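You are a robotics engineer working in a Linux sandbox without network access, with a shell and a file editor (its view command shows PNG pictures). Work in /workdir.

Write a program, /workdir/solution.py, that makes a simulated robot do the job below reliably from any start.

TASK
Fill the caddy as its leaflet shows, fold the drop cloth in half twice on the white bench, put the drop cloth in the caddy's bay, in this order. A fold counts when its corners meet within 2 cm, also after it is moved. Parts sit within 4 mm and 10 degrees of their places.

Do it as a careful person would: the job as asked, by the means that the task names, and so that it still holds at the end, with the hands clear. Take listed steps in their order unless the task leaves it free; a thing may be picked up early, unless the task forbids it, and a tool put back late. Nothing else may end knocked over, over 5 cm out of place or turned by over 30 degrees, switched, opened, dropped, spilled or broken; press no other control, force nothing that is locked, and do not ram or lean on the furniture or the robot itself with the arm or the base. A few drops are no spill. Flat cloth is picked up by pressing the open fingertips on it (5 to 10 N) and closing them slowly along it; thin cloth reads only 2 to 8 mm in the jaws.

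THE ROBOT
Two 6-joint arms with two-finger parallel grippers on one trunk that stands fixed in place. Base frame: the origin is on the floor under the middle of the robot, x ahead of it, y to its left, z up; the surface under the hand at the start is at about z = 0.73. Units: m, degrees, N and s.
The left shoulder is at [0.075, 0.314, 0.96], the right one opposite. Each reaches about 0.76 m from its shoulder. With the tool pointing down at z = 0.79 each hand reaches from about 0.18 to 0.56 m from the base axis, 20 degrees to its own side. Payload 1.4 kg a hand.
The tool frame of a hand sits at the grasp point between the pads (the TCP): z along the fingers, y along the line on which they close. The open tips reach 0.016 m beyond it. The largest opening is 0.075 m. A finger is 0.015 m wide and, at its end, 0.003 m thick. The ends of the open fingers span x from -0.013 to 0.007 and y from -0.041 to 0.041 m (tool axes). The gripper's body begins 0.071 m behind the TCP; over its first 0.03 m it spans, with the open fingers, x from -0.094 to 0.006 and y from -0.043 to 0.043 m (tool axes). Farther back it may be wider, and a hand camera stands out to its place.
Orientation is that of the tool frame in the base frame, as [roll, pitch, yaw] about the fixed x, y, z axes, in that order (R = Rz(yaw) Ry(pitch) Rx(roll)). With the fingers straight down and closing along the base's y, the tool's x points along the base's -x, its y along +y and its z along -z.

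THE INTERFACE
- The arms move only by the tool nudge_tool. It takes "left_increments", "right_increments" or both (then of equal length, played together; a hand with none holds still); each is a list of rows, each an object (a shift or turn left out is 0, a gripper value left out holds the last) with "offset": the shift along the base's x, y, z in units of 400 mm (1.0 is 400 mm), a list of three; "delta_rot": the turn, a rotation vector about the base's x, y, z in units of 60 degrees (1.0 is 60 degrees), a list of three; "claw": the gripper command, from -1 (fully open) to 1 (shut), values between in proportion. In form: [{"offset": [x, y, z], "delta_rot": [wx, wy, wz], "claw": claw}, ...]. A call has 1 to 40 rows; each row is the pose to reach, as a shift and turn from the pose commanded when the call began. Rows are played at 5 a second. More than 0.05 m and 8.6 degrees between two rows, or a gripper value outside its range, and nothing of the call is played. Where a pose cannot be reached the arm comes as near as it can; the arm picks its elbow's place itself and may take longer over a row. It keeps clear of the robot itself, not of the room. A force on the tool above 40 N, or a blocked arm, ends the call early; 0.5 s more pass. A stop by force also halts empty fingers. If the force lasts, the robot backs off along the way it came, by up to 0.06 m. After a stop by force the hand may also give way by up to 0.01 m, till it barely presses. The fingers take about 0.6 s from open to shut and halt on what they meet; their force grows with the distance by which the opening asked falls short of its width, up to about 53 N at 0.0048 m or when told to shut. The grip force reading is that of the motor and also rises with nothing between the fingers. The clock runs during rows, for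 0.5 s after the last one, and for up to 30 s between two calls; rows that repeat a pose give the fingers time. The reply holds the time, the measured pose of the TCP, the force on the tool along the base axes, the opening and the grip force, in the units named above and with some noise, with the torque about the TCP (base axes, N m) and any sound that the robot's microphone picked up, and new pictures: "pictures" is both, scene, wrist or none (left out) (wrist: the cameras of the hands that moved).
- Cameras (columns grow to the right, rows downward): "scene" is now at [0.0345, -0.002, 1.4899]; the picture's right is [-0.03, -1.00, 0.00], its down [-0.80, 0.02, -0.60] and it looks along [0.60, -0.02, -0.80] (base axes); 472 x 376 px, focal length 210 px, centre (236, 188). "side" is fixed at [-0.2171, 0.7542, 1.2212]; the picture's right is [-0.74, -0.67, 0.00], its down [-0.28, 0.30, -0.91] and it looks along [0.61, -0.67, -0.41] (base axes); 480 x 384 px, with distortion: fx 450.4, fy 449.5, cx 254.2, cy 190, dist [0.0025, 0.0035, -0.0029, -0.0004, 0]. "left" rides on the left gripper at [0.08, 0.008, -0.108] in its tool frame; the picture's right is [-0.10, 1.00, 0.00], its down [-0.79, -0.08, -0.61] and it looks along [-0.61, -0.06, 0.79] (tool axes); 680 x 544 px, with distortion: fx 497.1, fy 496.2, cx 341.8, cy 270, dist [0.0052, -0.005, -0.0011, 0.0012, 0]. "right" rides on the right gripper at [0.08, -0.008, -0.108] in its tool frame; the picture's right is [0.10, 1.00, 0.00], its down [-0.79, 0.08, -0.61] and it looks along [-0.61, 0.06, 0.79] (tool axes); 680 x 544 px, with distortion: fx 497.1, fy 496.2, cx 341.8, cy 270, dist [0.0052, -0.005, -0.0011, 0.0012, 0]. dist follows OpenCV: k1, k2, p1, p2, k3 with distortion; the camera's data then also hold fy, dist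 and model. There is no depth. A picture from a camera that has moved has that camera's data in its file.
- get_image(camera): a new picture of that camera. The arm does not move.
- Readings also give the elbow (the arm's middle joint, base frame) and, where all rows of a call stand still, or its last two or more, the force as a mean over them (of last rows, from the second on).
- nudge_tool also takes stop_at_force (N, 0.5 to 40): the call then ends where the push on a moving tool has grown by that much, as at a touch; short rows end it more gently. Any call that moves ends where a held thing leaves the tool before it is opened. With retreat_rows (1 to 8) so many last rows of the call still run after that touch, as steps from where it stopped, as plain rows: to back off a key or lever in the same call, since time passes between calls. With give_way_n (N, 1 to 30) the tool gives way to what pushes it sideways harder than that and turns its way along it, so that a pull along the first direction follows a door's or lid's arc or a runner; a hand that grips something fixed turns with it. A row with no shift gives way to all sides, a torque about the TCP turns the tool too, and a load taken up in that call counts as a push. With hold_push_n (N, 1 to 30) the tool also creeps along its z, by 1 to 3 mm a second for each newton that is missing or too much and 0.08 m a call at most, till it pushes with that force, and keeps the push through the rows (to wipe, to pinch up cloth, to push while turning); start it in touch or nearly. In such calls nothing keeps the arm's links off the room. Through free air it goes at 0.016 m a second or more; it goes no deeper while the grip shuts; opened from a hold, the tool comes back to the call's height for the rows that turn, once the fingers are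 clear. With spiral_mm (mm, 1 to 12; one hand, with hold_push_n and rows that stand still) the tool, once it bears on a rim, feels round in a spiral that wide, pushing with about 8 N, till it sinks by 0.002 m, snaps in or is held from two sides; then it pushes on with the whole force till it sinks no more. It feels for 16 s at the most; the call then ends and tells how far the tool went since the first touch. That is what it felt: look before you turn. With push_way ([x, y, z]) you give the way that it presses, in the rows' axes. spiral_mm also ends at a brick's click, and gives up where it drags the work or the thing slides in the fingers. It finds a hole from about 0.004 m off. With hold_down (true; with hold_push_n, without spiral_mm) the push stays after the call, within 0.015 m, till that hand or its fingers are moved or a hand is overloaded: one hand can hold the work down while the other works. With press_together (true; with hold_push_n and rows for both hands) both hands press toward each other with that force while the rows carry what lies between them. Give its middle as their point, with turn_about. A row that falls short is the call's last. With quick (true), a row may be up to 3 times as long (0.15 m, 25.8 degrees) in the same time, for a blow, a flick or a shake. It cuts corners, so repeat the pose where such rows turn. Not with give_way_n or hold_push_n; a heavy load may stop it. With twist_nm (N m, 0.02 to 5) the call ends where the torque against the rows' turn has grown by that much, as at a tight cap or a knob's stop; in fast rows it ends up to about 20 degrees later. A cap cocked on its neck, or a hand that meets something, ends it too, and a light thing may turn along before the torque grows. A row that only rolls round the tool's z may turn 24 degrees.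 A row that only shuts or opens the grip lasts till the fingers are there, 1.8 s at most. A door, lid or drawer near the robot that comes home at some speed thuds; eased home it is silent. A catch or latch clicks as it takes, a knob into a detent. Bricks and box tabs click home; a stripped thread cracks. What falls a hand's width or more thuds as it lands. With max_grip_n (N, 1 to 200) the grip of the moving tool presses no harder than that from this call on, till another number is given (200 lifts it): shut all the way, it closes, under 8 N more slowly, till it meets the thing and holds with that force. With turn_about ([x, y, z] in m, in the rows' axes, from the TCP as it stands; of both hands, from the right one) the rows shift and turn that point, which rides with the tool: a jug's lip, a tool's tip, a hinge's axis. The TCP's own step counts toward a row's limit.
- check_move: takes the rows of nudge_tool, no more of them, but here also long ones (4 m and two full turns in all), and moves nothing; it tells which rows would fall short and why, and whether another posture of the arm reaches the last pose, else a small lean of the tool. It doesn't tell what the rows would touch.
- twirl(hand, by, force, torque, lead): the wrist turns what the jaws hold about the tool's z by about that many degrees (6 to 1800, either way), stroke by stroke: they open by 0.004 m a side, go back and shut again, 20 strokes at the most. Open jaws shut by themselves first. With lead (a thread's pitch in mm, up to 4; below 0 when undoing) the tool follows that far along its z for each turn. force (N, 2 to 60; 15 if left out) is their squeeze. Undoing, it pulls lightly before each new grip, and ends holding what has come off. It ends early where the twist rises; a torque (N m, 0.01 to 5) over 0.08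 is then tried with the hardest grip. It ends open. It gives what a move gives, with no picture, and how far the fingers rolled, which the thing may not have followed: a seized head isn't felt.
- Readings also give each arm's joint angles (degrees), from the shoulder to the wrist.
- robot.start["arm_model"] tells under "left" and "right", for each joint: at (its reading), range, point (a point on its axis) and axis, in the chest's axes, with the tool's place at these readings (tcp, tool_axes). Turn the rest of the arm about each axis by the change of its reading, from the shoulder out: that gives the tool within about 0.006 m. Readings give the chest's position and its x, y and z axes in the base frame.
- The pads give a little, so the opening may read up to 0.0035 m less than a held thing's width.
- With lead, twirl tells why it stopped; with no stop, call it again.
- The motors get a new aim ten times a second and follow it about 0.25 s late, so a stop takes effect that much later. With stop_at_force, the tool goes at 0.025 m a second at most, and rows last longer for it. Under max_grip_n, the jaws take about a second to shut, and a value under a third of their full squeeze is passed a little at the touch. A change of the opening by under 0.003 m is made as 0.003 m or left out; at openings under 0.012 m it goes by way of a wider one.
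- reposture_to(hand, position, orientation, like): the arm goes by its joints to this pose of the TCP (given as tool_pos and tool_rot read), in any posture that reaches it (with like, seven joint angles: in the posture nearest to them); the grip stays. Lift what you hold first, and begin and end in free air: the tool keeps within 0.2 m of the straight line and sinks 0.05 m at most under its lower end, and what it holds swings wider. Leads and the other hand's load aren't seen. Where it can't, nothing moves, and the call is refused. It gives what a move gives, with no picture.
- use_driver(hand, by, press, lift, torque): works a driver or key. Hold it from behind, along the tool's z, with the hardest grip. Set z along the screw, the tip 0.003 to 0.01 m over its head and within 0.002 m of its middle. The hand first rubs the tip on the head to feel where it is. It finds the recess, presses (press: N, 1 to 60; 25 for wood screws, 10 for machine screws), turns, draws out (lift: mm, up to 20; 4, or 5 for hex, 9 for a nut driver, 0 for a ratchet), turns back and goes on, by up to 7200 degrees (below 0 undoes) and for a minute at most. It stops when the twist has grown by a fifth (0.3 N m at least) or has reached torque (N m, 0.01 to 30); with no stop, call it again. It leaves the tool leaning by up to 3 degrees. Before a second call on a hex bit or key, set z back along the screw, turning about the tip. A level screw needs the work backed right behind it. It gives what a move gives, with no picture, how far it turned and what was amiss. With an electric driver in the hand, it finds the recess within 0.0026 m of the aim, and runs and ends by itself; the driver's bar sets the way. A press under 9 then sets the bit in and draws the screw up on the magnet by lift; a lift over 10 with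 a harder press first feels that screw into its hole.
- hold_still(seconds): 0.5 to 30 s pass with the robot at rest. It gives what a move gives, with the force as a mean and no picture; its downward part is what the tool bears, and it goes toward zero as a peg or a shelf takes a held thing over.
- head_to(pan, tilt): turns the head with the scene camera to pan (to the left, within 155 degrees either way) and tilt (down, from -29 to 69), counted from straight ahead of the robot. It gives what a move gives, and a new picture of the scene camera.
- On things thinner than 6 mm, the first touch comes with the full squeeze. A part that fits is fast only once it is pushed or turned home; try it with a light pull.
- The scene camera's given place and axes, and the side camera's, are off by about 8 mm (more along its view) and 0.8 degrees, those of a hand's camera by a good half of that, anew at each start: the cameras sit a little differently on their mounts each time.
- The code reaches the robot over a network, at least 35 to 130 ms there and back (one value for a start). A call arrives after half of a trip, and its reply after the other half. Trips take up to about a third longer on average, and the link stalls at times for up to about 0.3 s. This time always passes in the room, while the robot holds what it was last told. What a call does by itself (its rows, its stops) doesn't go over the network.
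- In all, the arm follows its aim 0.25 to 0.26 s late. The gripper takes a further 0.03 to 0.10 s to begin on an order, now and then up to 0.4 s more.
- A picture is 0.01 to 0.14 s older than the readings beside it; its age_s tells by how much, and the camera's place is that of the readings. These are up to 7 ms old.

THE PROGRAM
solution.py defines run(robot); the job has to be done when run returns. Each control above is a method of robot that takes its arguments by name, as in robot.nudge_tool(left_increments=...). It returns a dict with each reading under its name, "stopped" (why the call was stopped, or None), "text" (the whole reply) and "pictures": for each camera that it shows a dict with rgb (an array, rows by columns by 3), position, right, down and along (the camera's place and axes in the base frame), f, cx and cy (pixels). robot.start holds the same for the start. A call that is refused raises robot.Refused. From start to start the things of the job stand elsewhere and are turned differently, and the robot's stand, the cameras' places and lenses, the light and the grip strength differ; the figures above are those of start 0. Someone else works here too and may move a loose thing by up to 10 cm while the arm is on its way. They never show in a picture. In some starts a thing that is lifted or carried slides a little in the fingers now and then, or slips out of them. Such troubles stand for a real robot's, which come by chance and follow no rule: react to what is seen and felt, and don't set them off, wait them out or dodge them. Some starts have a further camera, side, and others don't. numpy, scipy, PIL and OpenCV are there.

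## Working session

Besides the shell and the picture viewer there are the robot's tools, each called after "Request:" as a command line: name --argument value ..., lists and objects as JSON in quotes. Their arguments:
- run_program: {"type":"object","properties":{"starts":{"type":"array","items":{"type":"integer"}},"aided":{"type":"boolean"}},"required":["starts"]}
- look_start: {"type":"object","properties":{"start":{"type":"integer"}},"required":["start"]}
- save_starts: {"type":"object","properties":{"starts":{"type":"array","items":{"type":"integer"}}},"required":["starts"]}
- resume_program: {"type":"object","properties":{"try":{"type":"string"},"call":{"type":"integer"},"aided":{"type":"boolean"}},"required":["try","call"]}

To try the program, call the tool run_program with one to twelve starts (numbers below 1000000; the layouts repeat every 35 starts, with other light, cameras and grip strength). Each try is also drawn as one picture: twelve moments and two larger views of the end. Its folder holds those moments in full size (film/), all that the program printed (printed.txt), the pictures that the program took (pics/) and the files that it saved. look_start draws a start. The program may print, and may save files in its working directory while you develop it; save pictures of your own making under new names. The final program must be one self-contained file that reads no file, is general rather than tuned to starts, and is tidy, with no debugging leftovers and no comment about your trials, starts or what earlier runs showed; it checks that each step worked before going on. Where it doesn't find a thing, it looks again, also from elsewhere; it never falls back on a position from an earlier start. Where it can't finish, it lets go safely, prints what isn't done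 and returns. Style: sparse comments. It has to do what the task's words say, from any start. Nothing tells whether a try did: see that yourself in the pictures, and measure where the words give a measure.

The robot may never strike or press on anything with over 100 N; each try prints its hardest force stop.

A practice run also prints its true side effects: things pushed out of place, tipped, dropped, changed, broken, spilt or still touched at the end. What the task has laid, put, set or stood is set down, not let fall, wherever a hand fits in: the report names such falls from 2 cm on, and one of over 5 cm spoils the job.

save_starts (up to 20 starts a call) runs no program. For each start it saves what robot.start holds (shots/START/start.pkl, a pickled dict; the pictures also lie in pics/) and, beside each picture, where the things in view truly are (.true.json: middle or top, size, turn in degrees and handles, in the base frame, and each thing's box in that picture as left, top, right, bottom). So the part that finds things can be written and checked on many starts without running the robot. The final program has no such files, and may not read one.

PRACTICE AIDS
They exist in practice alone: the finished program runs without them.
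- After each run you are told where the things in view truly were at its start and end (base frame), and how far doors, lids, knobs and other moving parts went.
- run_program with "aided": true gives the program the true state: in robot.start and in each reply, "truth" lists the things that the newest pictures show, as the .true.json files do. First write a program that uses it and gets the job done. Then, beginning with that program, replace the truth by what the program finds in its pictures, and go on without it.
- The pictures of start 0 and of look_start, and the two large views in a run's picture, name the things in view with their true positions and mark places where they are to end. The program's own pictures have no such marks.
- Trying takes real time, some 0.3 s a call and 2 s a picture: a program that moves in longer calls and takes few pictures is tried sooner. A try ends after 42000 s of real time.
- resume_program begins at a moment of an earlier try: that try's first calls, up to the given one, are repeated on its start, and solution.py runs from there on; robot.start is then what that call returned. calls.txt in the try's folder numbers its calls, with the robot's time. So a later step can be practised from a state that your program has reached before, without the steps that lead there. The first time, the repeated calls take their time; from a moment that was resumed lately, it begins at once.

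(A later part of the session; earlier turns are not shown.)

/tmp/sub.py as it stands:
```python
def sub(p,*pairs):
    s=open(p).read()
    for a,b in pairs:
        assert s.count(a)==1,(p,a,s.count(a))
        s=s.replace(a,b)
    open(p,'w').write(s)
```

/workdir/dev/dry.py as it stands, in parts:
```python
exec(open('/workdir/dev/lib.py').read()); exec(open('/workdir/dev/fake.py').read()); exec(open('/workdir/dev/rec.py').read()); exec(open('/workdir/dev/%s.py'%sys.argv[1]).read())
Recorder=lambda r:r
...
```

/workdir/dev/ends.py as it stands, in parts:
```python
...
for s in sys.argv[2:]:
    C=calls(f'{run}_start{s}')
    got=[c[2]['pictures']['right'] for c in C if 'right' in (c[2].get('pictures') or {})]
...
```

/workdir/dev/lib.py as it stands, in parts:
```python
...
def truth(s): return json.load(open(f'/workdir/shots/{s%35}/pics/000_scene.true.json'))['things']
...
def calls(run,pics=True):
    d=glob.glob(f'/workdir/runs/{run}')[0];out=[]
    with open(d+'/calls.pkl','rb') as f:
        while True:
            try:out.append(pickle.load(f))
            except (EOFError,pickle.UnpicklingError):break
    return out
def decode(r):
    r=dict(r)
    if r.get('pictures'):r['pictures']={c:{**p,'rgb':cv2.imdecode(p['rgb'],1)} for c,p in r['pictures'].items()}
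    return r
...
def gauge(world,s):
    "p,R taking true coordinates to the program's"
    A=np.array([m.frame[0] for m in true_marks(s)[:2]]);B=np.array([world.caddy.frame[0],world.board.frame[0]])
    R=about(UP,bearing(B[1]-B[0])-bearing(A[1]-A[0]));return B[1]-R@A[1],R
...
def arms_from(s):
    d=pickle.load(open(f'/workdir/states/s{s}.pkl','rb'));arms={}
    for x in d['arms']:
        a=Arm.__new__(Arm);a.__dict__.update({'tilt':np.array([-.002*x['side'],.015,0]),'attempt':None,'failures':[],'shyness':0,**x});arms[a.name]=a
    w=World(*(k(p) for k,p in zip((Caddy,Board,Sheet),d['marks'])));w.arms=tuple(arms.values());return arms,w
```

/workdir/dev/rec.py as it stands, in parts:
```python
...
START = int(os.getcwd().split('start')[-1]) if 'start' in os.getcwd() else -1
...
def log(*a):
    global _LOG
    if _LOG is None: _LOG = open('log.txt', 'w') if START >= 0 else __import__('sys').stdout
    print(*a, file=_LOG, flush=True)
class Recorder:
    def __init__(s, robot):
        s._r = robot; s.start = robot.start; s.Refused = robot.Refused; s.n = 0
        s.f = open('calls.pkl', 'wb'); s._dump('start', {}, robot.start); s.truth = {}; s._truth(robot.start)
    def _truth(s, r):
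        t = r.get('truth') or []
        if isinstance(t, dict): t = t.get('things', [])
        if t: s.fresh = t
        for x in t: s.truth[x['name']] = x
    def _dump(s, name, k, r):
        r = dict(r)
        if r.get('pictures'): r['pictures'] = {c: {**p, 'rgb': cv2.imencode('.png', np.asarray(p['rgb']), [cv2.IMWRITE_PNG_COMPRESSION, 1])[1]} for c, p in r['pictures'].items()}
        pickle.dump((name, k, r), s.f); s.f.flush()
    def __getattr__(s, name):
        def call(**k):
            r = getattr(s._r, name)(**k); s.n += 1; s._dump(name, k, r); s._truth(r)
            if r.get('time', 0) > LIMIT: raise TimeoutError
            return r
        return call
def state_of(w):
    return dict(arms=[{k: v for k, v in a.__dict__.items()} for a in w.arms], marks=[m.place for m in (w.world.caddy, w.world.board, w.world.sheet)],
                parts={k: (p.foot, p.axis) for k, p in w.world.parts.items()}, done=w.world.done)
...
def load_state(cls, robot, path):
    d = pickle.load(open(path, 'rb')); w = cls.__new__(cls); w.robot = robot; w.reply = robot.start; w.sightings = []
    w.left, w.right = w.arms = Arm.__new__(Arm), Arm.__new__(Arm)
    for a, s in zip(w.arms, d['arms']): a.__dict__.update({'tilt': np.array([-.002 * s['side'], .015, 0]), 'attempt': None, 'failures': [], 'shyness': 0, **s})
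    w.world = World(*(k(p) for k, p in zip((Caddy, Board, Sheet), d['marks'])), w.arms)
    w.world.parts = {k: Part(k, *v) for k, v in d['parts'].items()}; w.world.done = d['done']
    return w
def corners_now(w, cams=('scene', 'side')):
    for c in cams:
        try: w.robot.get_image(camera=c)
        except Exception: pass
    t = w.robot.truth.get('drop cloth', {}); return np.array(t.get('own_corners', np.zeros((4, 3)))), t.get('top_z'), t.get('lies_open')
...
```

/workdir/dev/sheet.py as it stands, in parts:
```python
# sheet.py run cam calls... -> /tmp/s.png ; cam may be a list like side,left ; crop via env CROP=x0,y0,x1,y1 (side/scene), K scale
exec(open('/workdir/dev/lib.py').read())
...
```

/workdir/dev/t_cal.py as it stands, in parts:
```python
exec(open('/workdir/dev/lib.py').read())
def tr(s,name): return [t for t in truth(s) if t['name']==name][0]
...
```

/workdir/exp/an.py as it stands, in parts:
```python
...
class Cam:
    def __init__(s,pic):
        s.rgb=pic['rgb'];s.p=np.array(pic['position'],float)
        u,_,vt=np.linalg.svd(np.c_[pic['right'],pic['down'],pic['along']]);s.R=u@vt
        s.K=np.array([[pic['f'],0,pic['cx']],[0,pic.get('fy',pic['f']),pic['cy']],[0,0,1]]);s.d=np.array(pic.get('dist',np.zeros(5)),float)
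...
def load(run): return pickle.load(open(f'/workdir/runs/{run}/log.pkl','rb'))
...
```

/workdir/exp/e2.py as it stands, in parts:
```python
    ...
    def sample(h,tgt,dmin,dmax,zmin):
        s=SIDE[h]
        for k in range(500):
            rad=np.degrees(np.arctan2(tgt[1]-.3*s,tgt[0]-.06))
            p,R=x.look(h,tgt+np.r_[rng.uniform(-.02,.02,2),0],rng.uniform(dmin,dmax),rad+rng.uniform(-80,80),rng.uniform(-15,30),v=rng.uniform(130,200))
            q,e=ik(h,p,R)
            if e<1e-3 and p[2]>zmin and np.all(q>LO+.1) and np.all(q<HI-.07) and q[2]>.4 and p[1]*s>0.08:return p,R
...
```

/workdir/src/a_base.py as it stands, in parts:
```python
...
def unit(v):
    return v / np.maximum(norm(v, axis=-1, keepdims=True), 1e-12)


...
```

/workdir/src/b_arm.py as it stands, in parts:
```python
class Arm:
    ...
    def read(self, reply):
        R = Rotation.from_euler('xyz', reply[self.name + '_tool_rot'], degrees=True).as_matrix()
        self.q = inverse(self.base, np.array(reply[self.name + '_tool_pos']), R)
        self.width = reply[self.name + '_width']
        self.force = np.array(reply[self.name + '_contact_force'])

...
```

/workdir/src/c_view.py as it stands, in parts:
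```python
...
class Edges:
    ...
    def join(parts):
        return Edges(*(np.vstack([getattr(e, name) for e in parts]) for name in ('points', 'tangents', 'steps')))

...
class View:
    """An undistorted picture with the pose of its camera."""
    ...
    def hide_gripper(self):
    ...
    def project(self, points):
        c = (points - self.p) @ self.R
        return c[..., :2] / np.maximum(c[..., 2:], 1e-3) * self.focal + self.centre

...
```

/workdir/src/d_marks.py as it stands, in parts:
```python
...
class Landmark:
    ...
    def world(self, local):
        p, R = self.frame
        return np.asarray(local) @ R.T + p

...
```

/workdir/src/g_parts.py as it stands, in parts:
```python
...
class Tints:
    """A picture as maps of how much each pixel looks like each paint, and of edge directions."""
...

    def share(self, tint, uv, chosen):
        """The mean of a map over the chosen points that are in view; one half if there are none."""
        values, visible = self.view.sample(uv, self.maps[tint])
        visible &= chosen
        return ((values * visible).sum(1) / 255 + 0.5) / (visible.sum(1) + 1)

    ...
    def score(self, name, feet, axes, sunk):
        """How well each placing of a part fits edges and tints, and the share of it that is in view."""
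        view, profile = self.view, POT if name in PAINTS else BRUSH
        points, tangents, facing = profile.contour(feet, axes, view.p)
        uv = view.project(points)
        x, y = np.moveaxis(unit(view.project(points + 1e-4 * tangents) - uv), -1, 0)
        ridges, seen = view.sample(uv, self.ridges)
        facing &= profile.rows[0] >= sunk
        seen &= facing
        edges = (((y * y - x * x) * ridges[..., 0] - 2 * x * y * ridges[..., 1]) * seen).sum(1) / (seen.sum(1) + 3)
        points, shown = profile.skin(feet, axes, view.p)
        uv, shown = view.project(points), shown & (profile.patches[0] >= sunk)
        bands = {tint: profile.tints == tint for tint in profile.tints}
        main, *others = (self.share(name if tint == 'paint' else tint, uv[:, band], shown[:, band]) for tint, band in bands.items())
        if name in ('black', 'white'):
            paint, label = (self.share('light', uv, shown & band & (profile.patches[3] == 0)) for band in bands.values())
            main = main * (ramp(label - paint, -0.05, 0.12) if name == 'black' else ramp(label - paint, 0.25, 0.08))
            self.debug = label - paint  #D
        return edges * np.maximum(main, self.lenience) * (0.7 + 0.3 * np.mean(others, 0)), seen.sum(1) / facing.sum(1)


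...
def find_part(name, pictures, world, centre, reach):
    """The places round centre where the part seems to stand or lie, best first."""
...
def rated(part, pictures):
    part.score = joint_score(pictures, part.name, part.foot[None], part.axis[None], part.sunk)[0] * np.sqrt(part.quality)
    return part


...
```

View /workdir/runs/036_start8/film.png

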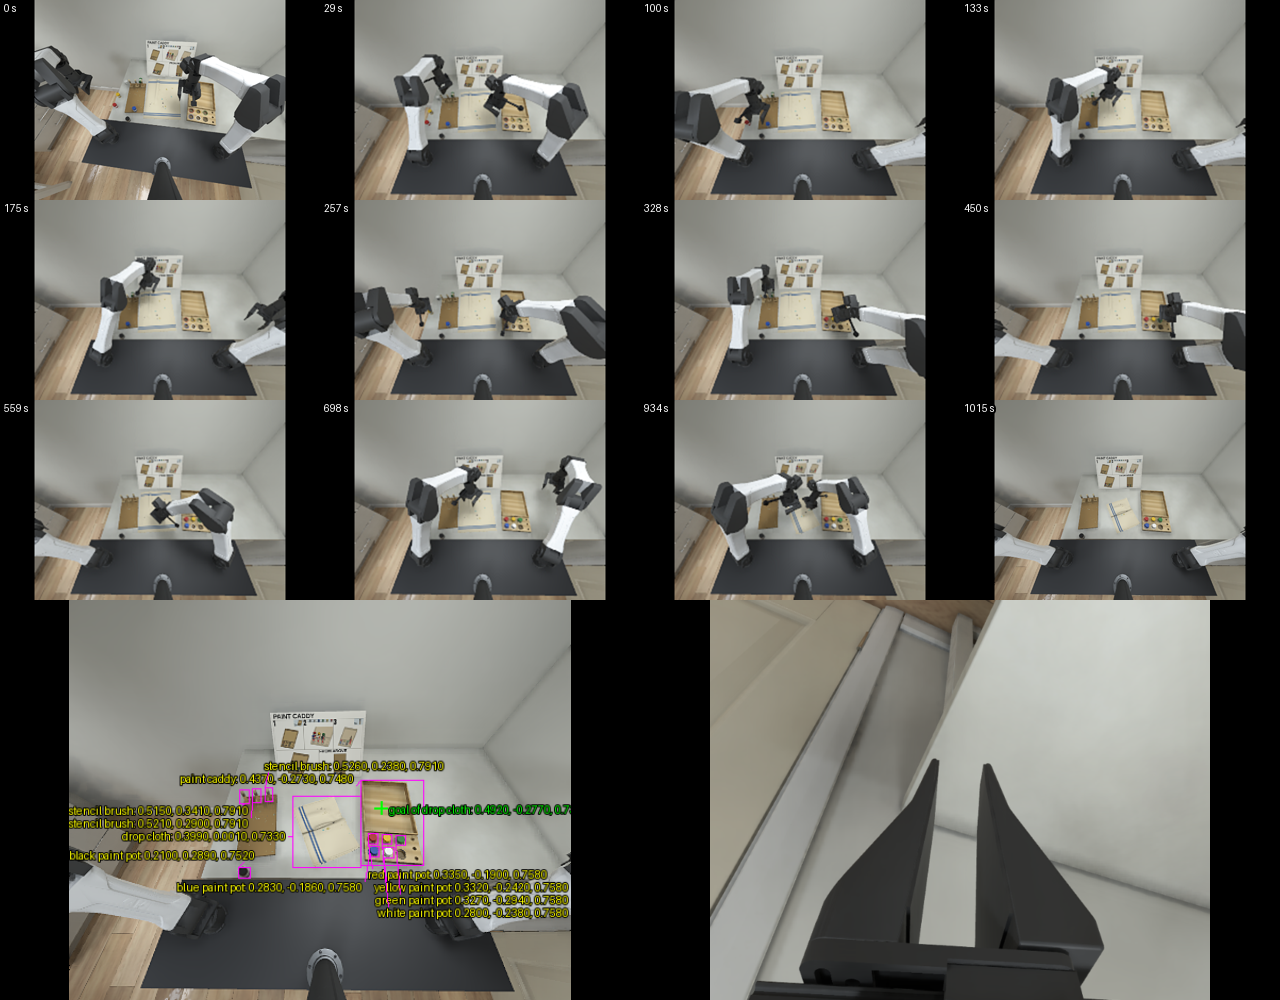

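```bash
cd /workdir; ls runs/*_start8/calls.pkl; ls runs/03[0-9]*/calls.pkl | tr '\n' ' ' | sed 's/runs.//g; s/.calls.pkl//g'; python - <<'E'
import json,glob
for s in range(20):
    try: T=json.load(open(f'/workdir/shots/{s}/pics/000_scene.true.json'))['things']
    except Exception as e: print(s,e); continue
    oc=[t for t in T if t['name']=='drop cloth'][0]
    print(s, 'cloth x',oc['centre'][0], [(t['name'][:3], round(t['centre'][0]-oc['centre'][0],3), t['centre'][1], t['tilt']) for t in T if 'pot' in t['name'] and t['centre'][0]-oc['centre'][0]<-.17])
E
cat src/f_hands.py
```

```text
runs/017_start8/calls.pkl
runs/018_start8/calls.pkl
runs/019_start8/calls.pkl
runs/020_start8/calls.pkl
runs/021_start8/calls.pkl
runs/022_start8/calls.pkl
runs/023_start8/calls.pkl
runs/024_start8/calls.pkl
runs/025_start8/calls.pkl
runs/026_start8/calls.pkl
runs/027_start8/calls.pkl
runs/028_start8/calls.pkl
runs/029_start8/calls.pkl
runs/030_start8/calls.pkl
runs/032_start8/calls.pkl
runs/033_start8/calls.pkl
runs/034_start8/calls.pkl
runs/037_start8/calls.pkl
runs/038_start8/calls.pkl
030_start1 030_start12 030_start13 030_start15 030_start16 030_start19 030_start2 030_start3 030_start5 030_start7 030_start8 031_start5 032_start1 032_start10 032_start12 032_start13 032_start15 032_start16 032_start19 032_start2 032_start3 032_start5 032_start7 032_start8 033_start1 033_start10 033_start12 033_start13 033_start15 033_start16 033_start19 033_start2 033_start3 033_start5 033_start7 033_start8 034_start1 034_start10 034_start12 034_start13 034_start15 034_start16 034_start19 034_start2 034_start3 034_start5 034_start7 034_start8 037_start0 037_start1 037_start11 037_start12 037_start18 037_start2 037_start3 037_start4 037_start6 037_start7 037_start8 037_start9 038_start1 038_start12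 038_start13 038_start14 038_start15 038_start16 038_start18 038_start2 038_start5 038_start6 038_start8 0 cloth x 0.495 [('bla', -0.222, 0.393, 0)]
1 cloth x 0.395 []
2 cloth x 0.445 []
3 cloth x 0.495 [('bla', -0.19, 0.362, 0)]
4 cloth x 0.406 [('blu', -0.203, 0.309, 0)]
5 cloth x 0.445 []
6 cloth x 0.495 [('yel', -0.228, 0.342, 0)]
7 cloth x 0.431 [('whi', -0.196, 0.415, 0)]
8 cloth x 0.445 [('bla', -0.235, 0.289, 0)]
9 cloth x 0.462 []
10 cloth x 0.456 [('bla', -0.242, 0.221, 90)]
11 cloth x 0.445 [('whi', -0.227, 0.236, 0)]
12 cloth x 0.445 [('yel', -0.199, 0.281, 0), ('gre', -0.177, 0.222, 0)]
13 cloth x 0.445 []
14 cloth x 0.495 [('blu', -0.217, 0.241, 0), ('whi', -0.224, 0.317, 0)]
15 cloth x 0.445 []
16 cloth x 0.445 [('yel', -0.173, 0.334, 0), ('bla', -0.208, 0.202, 0)]
17 cloth x 0.495 [('yel', -0.229, 0.445, 0), ('bla', -0.225, 0.189, 0)]
18 cloth x 0.495 []
19 cloth x 0.46 [('red', -0.237, 0.27, 0), ('whi', -0.249, 0.216, 0), ('bla', -0.232, 0.353, 90)]


class Worker(Body):
    """Moves about the bench and looks at it."""

    def __init__(self, robot):
        super().__init__(robot)
        self.world = None

    def picture(self, arm):
        """What the arm's camera shows now."""
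        pictures = self.reply.get('pictures') or {}
        if arm.name not in pictures:
            pictures = self.robot.get_image(camera=arm.name)['pictures']
        return View(pictures[arm.name], arm).hide_gripper()

    def look_round(self, pan, tilt):
        return View(self.call('head_to', pan=pan, tilt=tilt)['pictures']['scene'])

    def parking(self, arm):
        out = radians(72) * arm.side
        return at_height(arm.base + 0.33 * level(out), 0.98), hand_frame(out, 0.1)

    def route(self, arm, pose, load=None, start=None):
        """The lowest joint path to the pose that keeps clear of everything."""
        spheres = hand_spheres(max(arm.opening, arm.width))
        spheres = spheres if load is None else np.vstack([spheres, load.spheres()])
        skip = () if load is None else (load.name,)
        start = arm.q if start is None else start
        ends = arm.pose(start), pose
        best = -1, None
        for z in np.arange(min(ends[0][0][2], pose[0][2]), 1.02, 0.025):
            over = [arm.raised(p, R, z) for p, R in ends]
            try:
                rise = arm.line(over[:1], start)
                across = arm.arc(over[1], rise[-1])
                path = np.vstack([rise, across, arm.line([pose], across[-1])])
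            except Trouble:
                continue
            p, R = arm.pose(path)
            wanted = np.minimum(0.02, 0.25 * np.minimum(norm(p - p[0], axis=1), norm(p - p[-1], axis=1)))
            margins = self.world.clearance(spheres, p, R, skip) - wanted, 4 * (trunk_clearance(arm, spheres, p, R) - 0.4 * wanted)
            margin = min(m.min() - min(0, m[0], m[-1]) for m in margins)
            best = max(best, (margin, path), key=lambda option: option[0])
            if margin >= -0.001:
                break
        if best[0] < -0.015:
            raise Trouble(f'no free way for the {arm.name} hand')
        return best[1]

    def detour(self, arm, pose, other):
        """A joint path to the pose that also keeps clear of the other arm."""
        best = -1, None
        for back in (0, 0.09, 0.18, 0.24):
            via = pose[0] + back * (0.3 * UP - level(bearing(pose[0] - arm.base))), pose[1]
            if trunk_clearance(arm, hand_spheres(OPEN), *via) < 0.012:
                via = pose[0] + back * (0.3 * UP + arm.side * NORTH), pose[1]
            with suppress(Trouble):
                path = self.route(arm, via)
                path = np.vstack([path, arm.line([pose], path[-1])])
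                best = max(best, (arms_gap({arm: path, other: other.q}, 0.05).min(), path), key=lambda option: option[0])
            if best[0] > 0.018:
                break
        log('   GAPS sidle %.3f back %.2f' % (best[0], back))  #D
        if best[0] < 0.005:
            raise Trouble(f'the {other.name} arm is in the way')
        return best[1]

    def travel(self, goals, load=None, speed=1.0, stay=False, **options):
        """An idle arm makes way, unless it holds something or is to stay."""
        paths = {arm: self.route(arm, pose, load) for arm, pose in goals.items()}
        for idle in set(self.arms) - set(goals):
            if stay or idle.opening == 0:
                paths = {arm: self.detour(arm, pose, idle) for arm, pose in goals.items()}
            elif arms_gap({**paths, idle: idle.q}, OPEN).min() < 0.06:
                self.move({idle: self.route(idle, self.parking(idle))})
        self.move(paths, speed, **options)
        for arm, (p, _) in goals.items():
            if norm(arm.pose()[0] - p) > 0.03:
                raise Blocked(f'the {arm.name} hand was stopped on its way')

    def park(self, *arms):
        away = {arm: self.parking(arm) for arm in arms if norm(arm.pose()[0] - self.parking(arm)[0]) > 0.05}
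        if away:
            self.travel(away)

    def viewpoint(self, arm, target, distance, swing, pitch, lowest=0.9, row=130):
        """The usable pose nearest to one that shows target in that row, swing degrees off the arm's direction."""
        swings, pitches, distances = (a.ravel() for a in np.meshgrid(
            np.arange(-60, 61, 15), np.arange(-25, 46, 10), np.arange(-0.09, 0.16, 0.03)))
        R = hand_frame(bearing(target - arm.base) + radians(swing + swings), radians(pitches))
        ray = R @ arm.eye[1] @ unit(np.array([0, (row - 270) / 497, 1]))
        p = target - ray * (distance + distances)[:, None] - R @ arm.eye[0]
        cost = np.abs(swings) / 30 + np.abs(pitches - pitch) / 20 + np.abs(distances) / 0.05
        cost += 100 * ((arm.slack(p, R) < 0.08) | (p[:, 2] < lowest) | (trunk_clearance(arm, hand_spheres(OPEN), p, R) < 0.02))
        cost += 100 * (self.world.clearance(hand_spheres(OPEN), p, R) < 0.03) + 100 * (np.abs(bearing(p - arm.base)) > 1.6)
        best = cost.argmin()
        return (p[best], R[best]) if cost[best] < 100 else None

    def overview(self):
        """Rough places of caddy, board and cloth from the head camera."""
        self.move({arm: arm.arc(self.parking(arm)) for arm in self.arms}, openings={arm: OPEN for arm in self.arms})
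        for pan, tilt in ((0, 56), (-12, 50), (12, 62)):
            view = self.look_round(pan, tilt)
            found = [find_landmark(Caddy([0.47, -0.35, 0]), view, radians(np.arange(0, 360, 6))),
                     find_landmark(Board([0.42, 0.28, 0]), view, radians(np.arange(-180, 0, 6))),
                     find_landmark(Sheet([0.45, 0.05, 0]), view, radians(np.arange(-24, 25, 4)))]
            if min(share for _, share in found) > 0.35:
                return World(*(mark for mark, _ in found), self.arms)
        raise Trouble('caddy, board and cloth were not all found')

    def look_down(self):
        """Pictures of the landmarks from high up and from many sides, with the postures."""
        world = self.world
        holes, board, sheet = world.caddy.world([0, -0.12, 0.02]), world.board.frame[0], world.sheet
        wishes = {self.left: [(board + [-0.06, 0, 0], 0.42, 0, -15), (board + [-0.14, 0.02, 0], 0.36, 10, -25),
                              (board + [0.03, 0.03, 0], 0.36, 50, -5), (board + [0.17, 0.02, 0], 0.36, 0, -15),
                              (board + [0.13, 0, 0], 0.32, -50, 5), (board + [0.1, -0.03, 0], 0.3, 30, 25),
                              (sheet.world([0.08, 0.05, 0]), 0.34, 0, 25), (sheet.world([-0.13, 0.12, 0]), 0.33, -30, 5)],
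                  self.right: [(holes, 0.36, 0, -5), (holes, 0.26, -45, 5), (holes, 0.22, 0, 35), (holes, 0.24, 45, 15),
                               (sheet.world([-0.1, -0.08, 0]), 0.33, 20, 5), (sheet.world([0.1, -0.08, 0]), 0.32, -20, 25),
                               (holes, 0.2, 15, -15), (world.caddy.frame[0], 0.36, -15, 15)]}
        shots = {arm: [] for arm in self.arms}
        for pair in zip(*wishes.values()):
            goals = {arm: self.viewpoint(arm, *wish) or self.parking(arm) for arm, wish in zip(wishes, pair)}
            if goals[self.left][0][1] - goals[self.right][0][1] < 0.25:
                goals[self.right] = self.parking(self.right)
            self.move({arm: arm.arc(pose) for arm, pose in goals.items()}, rest=1, pictures='wrist')
            for arm in goals:
                shots[arm].append((self.reply['pictures'][arm.name], arm.q))
        return shots

    def look_across(self):
        """Low pictures from where each arm reaches over to the other's side."""
        world, views = self.world, []
        for arm, mark in ((self.right, world.board), (self.left, world.caddy)):
            for x, y, pitch, swing in ((0.3, 0.02, 0.4, 0.4), (0.35, 0.08, 0.6, 0)):
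                p = np.array([x, 0.5 * world.sheet.place[1] - 0.02 - y * arm.side, 0.875])
                heading = bearing(p - arm.base)
                heading += np.clip(wrap(bearing(mark.frame[0] - p) - heading), -swing, swing)
                with suppress(Trouble):
                    self.travel({arm: (p, hand_frame(heading, pitch))}, rest=1, pictures='wrist')
                    views.append(self.picture(arm))
        return views

    def refine(self, sightings, views):
        """Adjust all to these sightings, and then to ever closer ones in the views."""
        world = self.world
        for scale in (20, 6, 2):
            adjust(sightings, self.arms, world.landmarks, scale)
        for reach in (5, 3, 2):
            sightings = [s for view in views for s in sight(view, world.landmarks, reach)]
            adjust(sightings, self.arms, world.landmarks, reach / 4)
        world.parts = {i: world.brush_at_home(i) for i in range(3)}
        return sightings

    def survey(self):
        """Calibrate both arms on the landmarks. Gives the left hand's pictures from above."""
        world, views, sightings = self.world, [], []
        for (arm, shots), mark in zip(self.look_down().items(), (world.board, world.caddy)):
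            if not calibrate_eye(arm, [picture for picture, _ in shots]):
                raise Trouble(f'the {arm.name} camera does not show its fingers')
            own = [View(picture, arm, q).hide_gripper() for picture, q in shots]
            if calibrate_arm(arm, own, mark) < 150:
                raise Trouble(f'the {arm.name} camera does not show its landmark')
            sheet = sweep(world.sheet, own, 0.04, 0.004, radians(np.arange(-4, 5)), 4)[0][1]
            sightings += [s for view in own for s in sight(view, [mark])]
            sightings += [(view, world.sheet, *rest) for view in own for _, _, *rest in sight(view, [sheet], 5)]
            views += own
        sightings = self.refine(sightings, views)
        low = [view for view in self.look_across() if lock_on(view, world.landmarks, 35)]
        log('low views', len(low))  #D
        self.refine(sightings + [s for view in low for s in sight(view, world.landmarks)], views + low)
        return [view for view in views if view.arm is self.left]
```

```bash
cd /workdir; cat > /tmp/k1.py <<'E'
exec(open('/workdir/dev/lib.py').read())
ims=[]
P=np.array([.2055,.283,.753])
for run in ('017','019','021','030','033','034','037','038'):
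  C=calls(run+'_start8');n=0
  for k,c in enumerate(C):
    for cam,p in (c[2].get('pictures') or {}).items():
        if cam not in ('left','right'): continue
        d=P-np.array(p['position']);z=d@p['along'];u,v=p['cx']+p['f']*(d@p['right'])/z,p['cy']+p['f']*(d@p['down'])/z
        if z>0 and 30<u<650 and 20<v<400 and n<2:
            im=cv2.imdecode(p['rgb'],1)[...,::-1];im=cv2.copyMakeBorder(np.ascontiguousarray(im),130,130,130,130,0)[int(v):int(v)+260,int(u):int(u)+260].copy()
            cv2.putText(im,f'{run} {k} {cam[0]} {z:.2f}',(5,20),0,.6,(0,0,255),2);ims.append(im);n+=1
print(len(ims));ims=ims[:10]+[0*ims[0]]*(10-len(ims[:10]))
cv2.imwrite('/tmp/s.png',np.vstack([np.hstack(ims[:5]),np.hstack(ims[5:])]))
E
OMP_NUM_THREADS=1 python /tmp/k1.py; cat src/e_world.py | sed -n 1,110p
```

```text
6


# ----------------------------------------------------------- room to move

DEPTH = 0.018
WRIST_SPHERES = slice(10, 13)


class Part:
    """A paint pot (named by its colour) or a brush (numbered), maybe sunk in a hole."""

    def __init__(self, name, foot, axis=UP, sunk=0):
        self.name, self.foot, self.axis = name, np.array(foot, float), np.array(axis, float)
        self.is_pot, self.sunk = name in PAINTS, sunk
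        self.radius, self.length = (0.015, 0.044) if self.is_pot else (0.007, 0.098)

    def __str__(self):
        return f'the {self.name} pot' if self.is_pot else f'brush {self.name + 1}'

    @property
    def upright(self):
        return self.axis[2] > 0.8

    @property
    def middle(self):
        return self.along(self.length / 2)

    def along(self, distance):
        return self.foot + np.multiply.outer(distance, self.axis)

    def moved(self, p, R):
        return Part(self.name, R @ self.foot + p, R @ self.axis, self.sunk)

    def seen_from(self, p, R):
        return Part(self.name, (self.foot - p) @ R, self.axis @ R, self.sunk)

    def reversed(self):
        return Part(self.name, self.along(self.length), -self.axis)

    def levelled(self):
        """Exactly standing or lying, if it nearly is."""
        axis = unit(self.axis * ([0, 0, 1] if abs(self.axis[2]) > 0.99 else [1, 1, 0] if abs(self.axis[2]) < 0.1 else 1))
        return Part(self.name, self.middle - axis * self.length / 2, axis, self.sunk)

    def distance(self, points):
        return cylinder_distance(points - self.middle, self.axis, self.radius, self.length)

    def spheres(self):
        centres = self.along(np.linspace(self.radius, self.length - self.radius, int(self.length / self.radius)))
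        return np.c_[centres, np.full(len(centres), 1.1 * self.radius)]


def outside(*excesses):
    return np.sqrt(sum(np.maximum(e, 0) ** 2 for e in excesses)) + np.minimum(reduce(np.maximum, excesses), 0)


def box_distance(points, low, high):
    return outside(*(np.maximum(a - x, x - b) for x, a, b in zip(np.moveaxis(points, -1, 0), low, high)))


def cylinder_distance(offsets, axis, radius, length):
    axial = offsets @ axis
    radial = np.sqrt(np.abs(np.einsum('...i,...i', offsets, offsets) - axial ** 2))
    return outside(radial - radius, np.abs(axial) - length / 2)


@cache
def hand_spheres(width):
    """The hand as spheres (x, y, z, radius) in the tool frame."""
    spheres = [(80, 0, -108, 24), (45, 0, -125, 14), (-44, 0, -120, 34), (-44, 0, -165, 42)]
    spheres += [(x, y, -86, 17) for x in (-79, -55, -31, -8) for y in (-42, -14, 14, 42)]
    for z, front, thick in ((15, -5, 3), (8, -10, 4.5), (0, -17, 5.5), (-8, -24, 7), (-17, -32, 9), (-28, -42, 14),
                            (-40, -53, 19), (-52, -66, 24), (-64, -82, 24)):
        pad = [(x, 0) for x in np.linspace(front, 6.5, 2 + int(-front / 11))]
        back = [(6.5, thick), (front / 2, 0.7 * thick), (front, 0.3 * thick)]
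        spheres += [(x, side * (500 * width + y), z, 0.5) for x, y in pad + back for side in (1, -1)]
    return np.array(spheres) / 1000


def placed(spheres, p, R):
    return spheres[:, :3] @ R.mT + p[..., None, :]


class World:
    """What is known about the bench."""

    def __init__(self, caddy, board, sheet, arms=()):
        self.arms = arms
        self.caddy, self.board, self.sheet = self.landmarks = caddy, board, sheet
        self.parts = {i: self.brush_at_home(i) for i in range(3)}
        self.done = set()

    def brush_at_home(self, i):
        return Part(i, self.board.world([0.052 * (i - 1), 0.105, Board.TOP]), sunk=DEPTH)

    def seat(self, name):
        """The part as it is to sit in the caddy."""
        return Part(name, self.caddy.world([*Caddy.HOLES[name][:2], Caddy.FLOOR]), sunk=DEPTH)

    def regions(self, points):
        """Which points lie over the bench, the cloth, the board and the caddy."""
        sheet, board, caddy = (mark.local(points)[..., :2] for mark in (self.sheet, self.board, self.caddy))
        bench = (np.abs(points[..., 0] - self.sheet.place[0]) < 0.27) & (np.abs(points[..., 1] + 0.1) < 0.7)
        return bench, *((np.abs(at) < half).all(-1) for at, half in ((sheet, Sheet.HALF), (board, (0.075, 0.145)), (caddy, (0.105, 0.188))))

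    def floor(self, points):
        bench, sheet, board, caddy = self.regions(points)
        block = caddy & (self.caddy.local(points)[..., 1] < -0.078)
        return BENCH + np.select([block, caddy, board, sheet, bench], [Caddy.TOP, Caddy.FLOOR, Board.TOP, 0.001, 0], np.nan)
```

View /tmp/s.png

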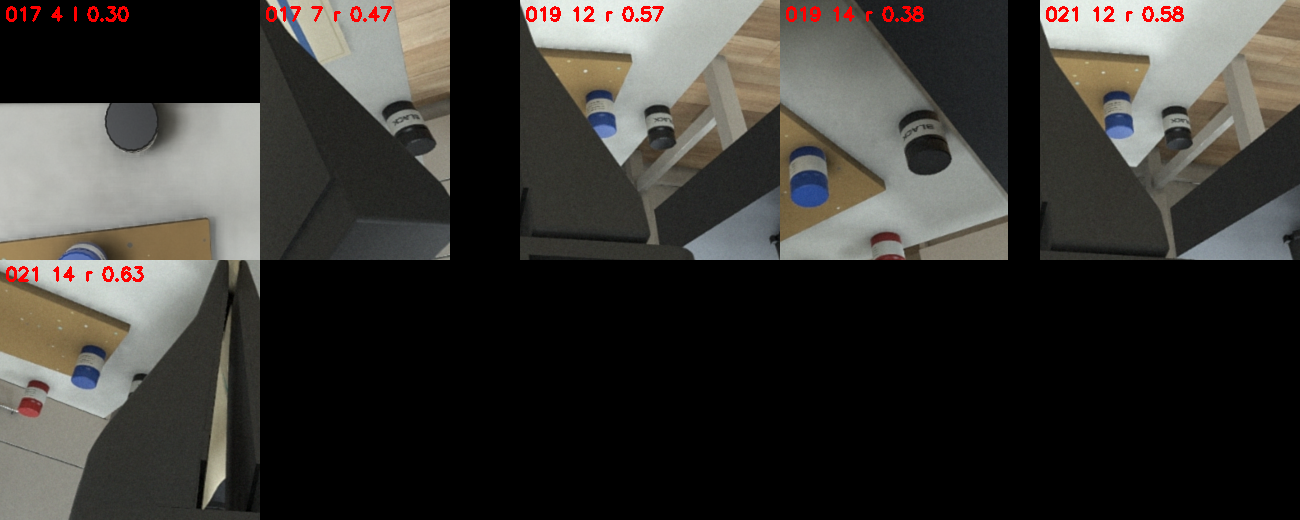

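```bash
cd /workdir; cp -r src src_ctx28; cat /tmp/sub.py; sed -n 1,75p src/c_view.py; ls dev | tr '\n' ' '
```

```text
def sub(p,*pairs):
    s=open(p).read()
    for a,b in pairs:
        assert s.count(a)==1,(p,a,s.count(a))
        s=s.replace(a,b)
    open(p,'w').write(s)


# ------------------------------------------------------------------ vision

# Outline of a finger in the hand camera's view: x, y beyond the pad's face, z (tool axes).
FINGER = np.array([[6.6, 23.6, -52], [6.6, 7.55, -13.6], [6.5, 2.7, 14.3], [5.9, 0, 13.7],
                   [-4.4, 0, 13.7], [-17, 0, -0.4], [-56.6, 2.7, -43.9]]) / 1000


def finger_outlines(width):
    return [(FINGER + [0, width / 2, 0]) * [1, side, 1] for side in (1, -1)]


class Edges:
    """Contour samples: points, tangents, and the colour step from left to right of each (zero for any step)."""

    def __init__(self, points, tangents, step):
        self.points = np.reshape(points, (-1, 3))
        self.tangents = np.broadcast_to(tangents, self.points.shape)
        self.steps = np.broadcast_to(np.asarray(step, float), self.points.shape)

    @staticmethod
    def join(parts):
        return Edges(*(np.vstack([getattr(e, name) for e in parts]) for name in ('points', 'tangents', 'steps')))

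    @staticmethod
    def line(a, b, count, step):
        a, b = np.array(a, float), np.array(b, float)
        return Edges(a + np.outer((np.arange(count) + 1) / (count + 1), b - a), unit(b - a), step)

    @staticmethod
    def circle(centre, radius, count, step):
        a = np.arange(count) * 2 * pi / count
        return Edges(centre + radius * level(a), level(a + pi / 2), step)

    def moved(self, p, R):
        return Edges(self.points @ R.T + p, self.tangents @ R.T, self.steps)

    def __getitem__(self, index):
        return Edges(self.points[index], self.tangents[index], self.steps[index])


class View:
    """An undistorted picture with the pose of its camera."""

    def __init__(self, picture, arm=None, q=None):
        self.focal = np.array([picture['f'], picture.get('fy', picture['f'])])
        self.centre = np.array([picture['cx'], picture['cy']], float)
        lens = np.vstack([np.c_[np.diag(self.focal), self.centre], [0, 0, 1]])
        rgb = cv2.undistort(np.asarray(picture['rgb']), lens, np.array(picture.get('dist', np.zeros(5)), float))[:440]
        self.image = cv2.GaussianBlur(rgb.astype(np.float32), (0, 0), 0.7)
        self.hidden = np.ones(rgb.shape[:2], np.uint8)
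        self.hidden[4:-4, 4:-4] = 0
        self.p, self.R = np.array(picture['position'], float), camera_axes(picture)
        self.arm, self.blurs = arm, {}
        if arm:
            self.q, self.width, self.play = arm.q if q is None else q, arm.width, np.zeros(6)
            self.place()

    def tool(self):
        return self.arm.pose(self.q + self.play)

    def place(self):
        p, R = self.tool()
        self.p, self.R = p + R @ self.arm.eye[0], R @ self.arm.eye[1]

    def hide_gripper(self):
        p, R = self.tool()
        self.hidden[430:] = 1
        for outline in finger_outlines(self.width):
            uv = self.project(np.vstack([outline, outline[0] - [0.04, 0, 0]]) @ R.T + p)
            polygon = [uv.round().astype(np.int32)]
            cv2.fillPoly(self.hidden, polygon, 1)
            cv2.polylines(self.hidden, polygon, True, 1, 7)
        return self
an.py bh.py bpics.py btable.py collect.py dc.sh dry.py dry2.py dry3.py dry_fill.py dryc.py ends.py fake.py grid.py hang.py lagdata.py lib.py mkstates.py names.py plan_view.py probes.py rec.py replay21.py report.py res.sh sheet.py show_sv.py t_cal.py t_find.py t_held.py t_kin.py t_kin2.py t_plan.py t_room.py t_site.py t_sites.py t_sv.py tpics.py x1.py x10.py x11.py x12.py x13.py x14.py x15.py x16.py x17.py x18.py x19.py x2.py x20.py x21.py x22.py x23.py x24.py x3.py x4.py x5.py x6.py x7.py x8.py x9.py xb.py xd.py xq.py xs.py xt.py y1.py y2.py y3.py y4.py y9.py z1.py 
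```

```bash
cd /workdir; cat > /tmp/k2.py <<'E'
import sys
exec(open('/workdir/dev/lib.py').read())
exec(open('/workdir/dev/rec.py').read().split('class Recorder')[0].replace("_LOG = open('log.txt', 'w') if START >= 0 else ","_LOG = "))
exec('def state_of'+open('/workdir/dev/rec.py').read().split('def state_of')[1].split('def corners_now')[0])
class R: start=None
for run,s,ks in [('017',8,[4])]+[('005',s,range(1,10)) for s in map(int,sys.argv[1:])]:
    C=calls(f'{run}_start{s}');w=load_state(Filler,R,f'/workdir/states/s{s}.pkl');w.world.parts={};views=[]
    for k in ks:
        r=decode(C[k][2])
        if 'left' in (r.get('pictures') or {}):
            w.left.read(r);views.append(View(r['pictures']['left'],w.left).hide_gripper())
    p,M=gauge(w.world,s);T={t['name'].split()[0]:M@np.array(t['centre'])+p for t in truth(s) if 'pot' in t['name']}
    out=[]
    for name in ('black','white'):
        row=[]
        for v in views:
            u=v.project(T[name])
            if not(20<u[0]<660 and 15<u[1]<400) : continue
            pic=[Tints(v,w.world)]
            tilt=np.degrees(np.arccos(unit(v.p-T[name])[2]))
            sc=[find_part(n,pic,w.world,T[name],.012) for n in (name,{'black':'white','white':'black'}[name])]
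            row.append('%d:%s'%(tilt,'/'.join('%.2f'%(f[0].score if f else 0) for f in sc)))
        out.append(name[0]+' '+' '.join(row))
    print(run,s,' | '.join(out),flush=True)
E
export OMP_NUM_THREADS=1; python /tmp/k2.py 0 1 3 7 16 > /tmp/a.txt 2>&1
python - <<'E'
exec(open('/tmp/sub.py').read())
sub('src/g_parts.py',('''    def share(self, tint, uv, chosen):
        """The mean of a map over the chosen points that are in view; one half if there are none."""''','''    def share(self, tint, uv, chosen, unseen=0.5):
        """The mean of a map over the chosen points that are in view; unseen if there are none."""'''),
('/ 255 + 0.5) / (visible.sum(1) + 1)','/ 255 + unseen) / (visible.sum(1) + 1)'),
('''            paint, label = (self.share('light', uv, shown & band & (profile.patches[3] == 0)) for band in bands.values())
''','''            side = shown & (profile.patches[3] == 0)
            paint = self.share('light', uv, side & bands['paint'], self.share('light', uv, shown & ~side))
            label = self.share('light', uv, side & bands['label'], 0.68)
'''))
E
python /tmp/k2.py 0 1 3 7 16 > /tmp/b.txt 2>&1; cat /tmp/a.txt; echo; cat /tmp/b.txt
```

```text
017 8 b 4:0.08/0.16 | w 
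005 0 b 15:0.11/0.05 | w 51:0.21/0.05 40:0.22/0.00 42:0.22/0.00 49:0.23/0.00 48:0.07/0.00 46:0.00/0.00
Traceback (most recent call last):
  File "/tmp/k2.py", line 17, in <module>
    u=v.project(T[name])
                ~^^^^^^
KeyError: 'white'

017 8 b 4:0.25/0.14 | w 
005 0 b 15:0.37/0.05 | w 51:0.21/0.06 40:0.22/0.00 42:0.22/0.00 49:0.23/0.00 48:0.07/0.00 46:0.00/0.00
Traceback (most recent call last):
  File "/tmp/k2.py", line 17, in <module>
    u=v.project(T[name])
                ~^^^^^^
KeyError: 'white'
```

```bash
cd /workdir; export OMP_NUM_THREADS=1; sed -i "s/    for name in ('black','white'):/    for name in [n for n in ('black','white') if n in T]:/" /tmp/k2.py; (python /tmp/k2.py 1 2 3 4 5 > /tmp/a.txt 2>&1 &  python /tmp/k2.py 6 7 9 12 13 16 > /tmp/b.txt 2>&1; wait); cat /tmp/a.txt /tmp/b.txt
```

```text
017 8 b 4:0.25/0.14 | w 
005 1 b 17:0.42/0.00 20:0.39/0.07 21:0.34/0.00
005 2 b 45:0.28/0.06 48:0.37/0.06 42:0.38/0.08 50:0.40/0.07 | w 44:0.22/0.00 46:0.00/0.00 45:0.12/0.00 34:0.34/0.00 38:0.28/0.05
005 3 b 20:0.43/0.07 27:0.38/0.08 | w 23:0.30/0.09 28:0.13/0.07 24:0.31/0.00
005 4 b 44:0.00/0.00 35:0.06/0.00 47:0.00/0.00 41:0.11/0.09 34:0.15/0.06 | w 25:0.07/0.00 27:0.10/0.00
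005 5 b 22:0.25/0.00 22:0.24/0.00 30:0.24/0.00 | w 22:0.23/0.00 22:0.24/0.00
017 8 b 4:0.25/0.14 | w 
005 6 b 42:0.33/0.09 44:0.00/0.00 24:0.40/0.09 47:0.27/0.00 30:0.44/0.10 | w 51:0.15/0.00 40:0.28/0.00 43:0.14/0.00 51:0.24/0.00 47:0.14/0.00 40:0.15/0.00
005 7 b 16:0.28/0.27 17:0.21/0.20 | w 17:0.32/0.00 16:0.23/0.00 31:0.31/0.00
005 9 b 32:0.43/0.10 35:0.41/0.08 27:0.35/0.10 44:0.38/0.06 | w 46:0.07/0.00 39:0.24/0.00 43:0.09/0.00 35:0.29/0.00 52:0.10/0.00
005 12 b 43:0.11/0.05 31:0.16/0.06 28:0.43/0.05 36:0.42/0.09 45:0.14/0.05 38:0.36/0.00 | w 38:0.00/0.00 33:0.32/0.00 49:0.24/0.00
005 13 b 33:0.00/0.00 36:0.20/0.00 34:0.18/0.08 27:0.34/0.06 | w 41:0.29/0.00 35:0.27/0.00 28:0.27/0.00 52:0.12/0.00
005 16 b 14:0.12/0.29 14:0.12/0.34 | w 28:0.33/0.00 31:0.35/0.00 16:0.38/0.00 26:0.30/0.00 31:0.39/0.00
```

```bash
cd /workdir; cat > /tmp/k3.py <<'E'
exec(open('/tmp/k2.py').read().split('class R')[0])
class R: start=None
ims=[]
for run,s,ks in [('017',8,[4])]+[('005',s,range(1,10)) for s in (0,1,7,16,5)]:
    C=calls(f'{run}_start{s}');w=load_state(Filler,R,f'/workdir/states/s{s}.pkl');w.world.parts={};views=[]
    for k in ks:
        r=decode(C[k][2])
        if 'left' in (r.get('pictures') or {}):
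            w.left.read(r);views.append(View(r['pictures']['left'],w.left).hide_gripper())
    p,M=gauge(w.world,s);T={t['name'].split()[0]:M@np.array(t['centre'])+p for t in truth(s) if 'pot' in t['name']}
    for name in [n for n in ('black','white') if n in T]:
        for v in views:
            u=v.project(T[name]);tilt=np.degrees(np.arccos(unit(v.p-T[name])[2]))
            if not(20<u[0]<660 and 15<u[1]<400) or tilt>22: continue
            pic=Tints(v,w.world);f=find_part(name,[pic],w.world,T[name],.012)
            lid=v.sample(v.project(T[name]+[0,0,.022])[None],pic.maps['light'])[0][0]/255
            if f: rated(f[0],[pic])
            im=cv2.resize(cv2.copyMakeBorder(bgr(v.image),60,60,60,60,0)[int(u[1]):int(u[1])+120,int(u[0]):int(u[0])+120],None,fx=2,fy=2)
            cv2.putText(im,f'{s} {name[0]} {tilt:.0f} lid {lid:.2f} d {pic.debug[0]:.2f}',(5,20),0,.5,(0,0,255),2);ims.append(im)
print(len(ims));ims=ims[:18]+[0*ims[0]]*(18-len(ims[:18]))
cv2.imwrite('/tmp/s.png',np.vstack([np.hstack(ims[i:i+6]) for i in (0,6,12)]))
E
OMP_NUM_THREADS=1 python /tmp/k3.py
```

```text
Traceback (most recent call last):
  File "/tmp/k3.py", line 1, in <module>
    exec(open('/tmp/k2.py').read().split('class R')[0])
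    ~~~~^^^^^^^^^^^^^^^^^^^^^^^^^^^^^^^^^^^^^^^^^^^^^^^
  File "<string>", line 3
    exec(open('/workdir/dev/rec.py').read().split('
                                                  ^
SyntaxError: unterminated string literal (detected at line 3)
```

View /tmp/s.png

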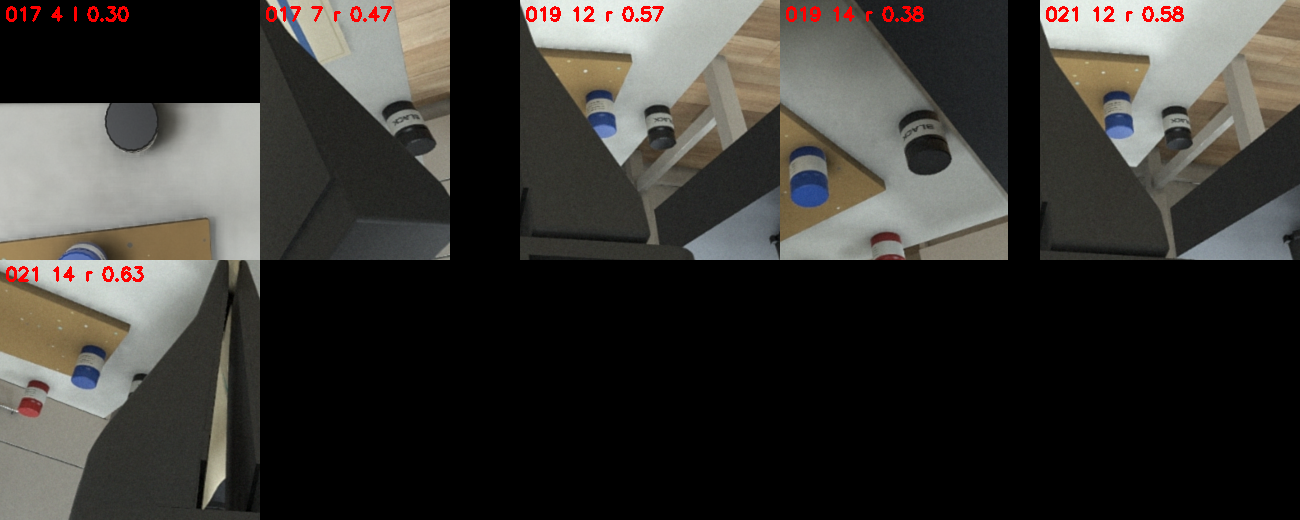

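```bash
cd /workdir; head -4 /tmp/k2.py > /tmp/head.py; sed -i '1s/.*/exec(open("\/tmp\/head.py").read())/' /tmp/k3.py; OMP_NUM_THREADS=1 python /tmp/k3.py
```

```text
12
```

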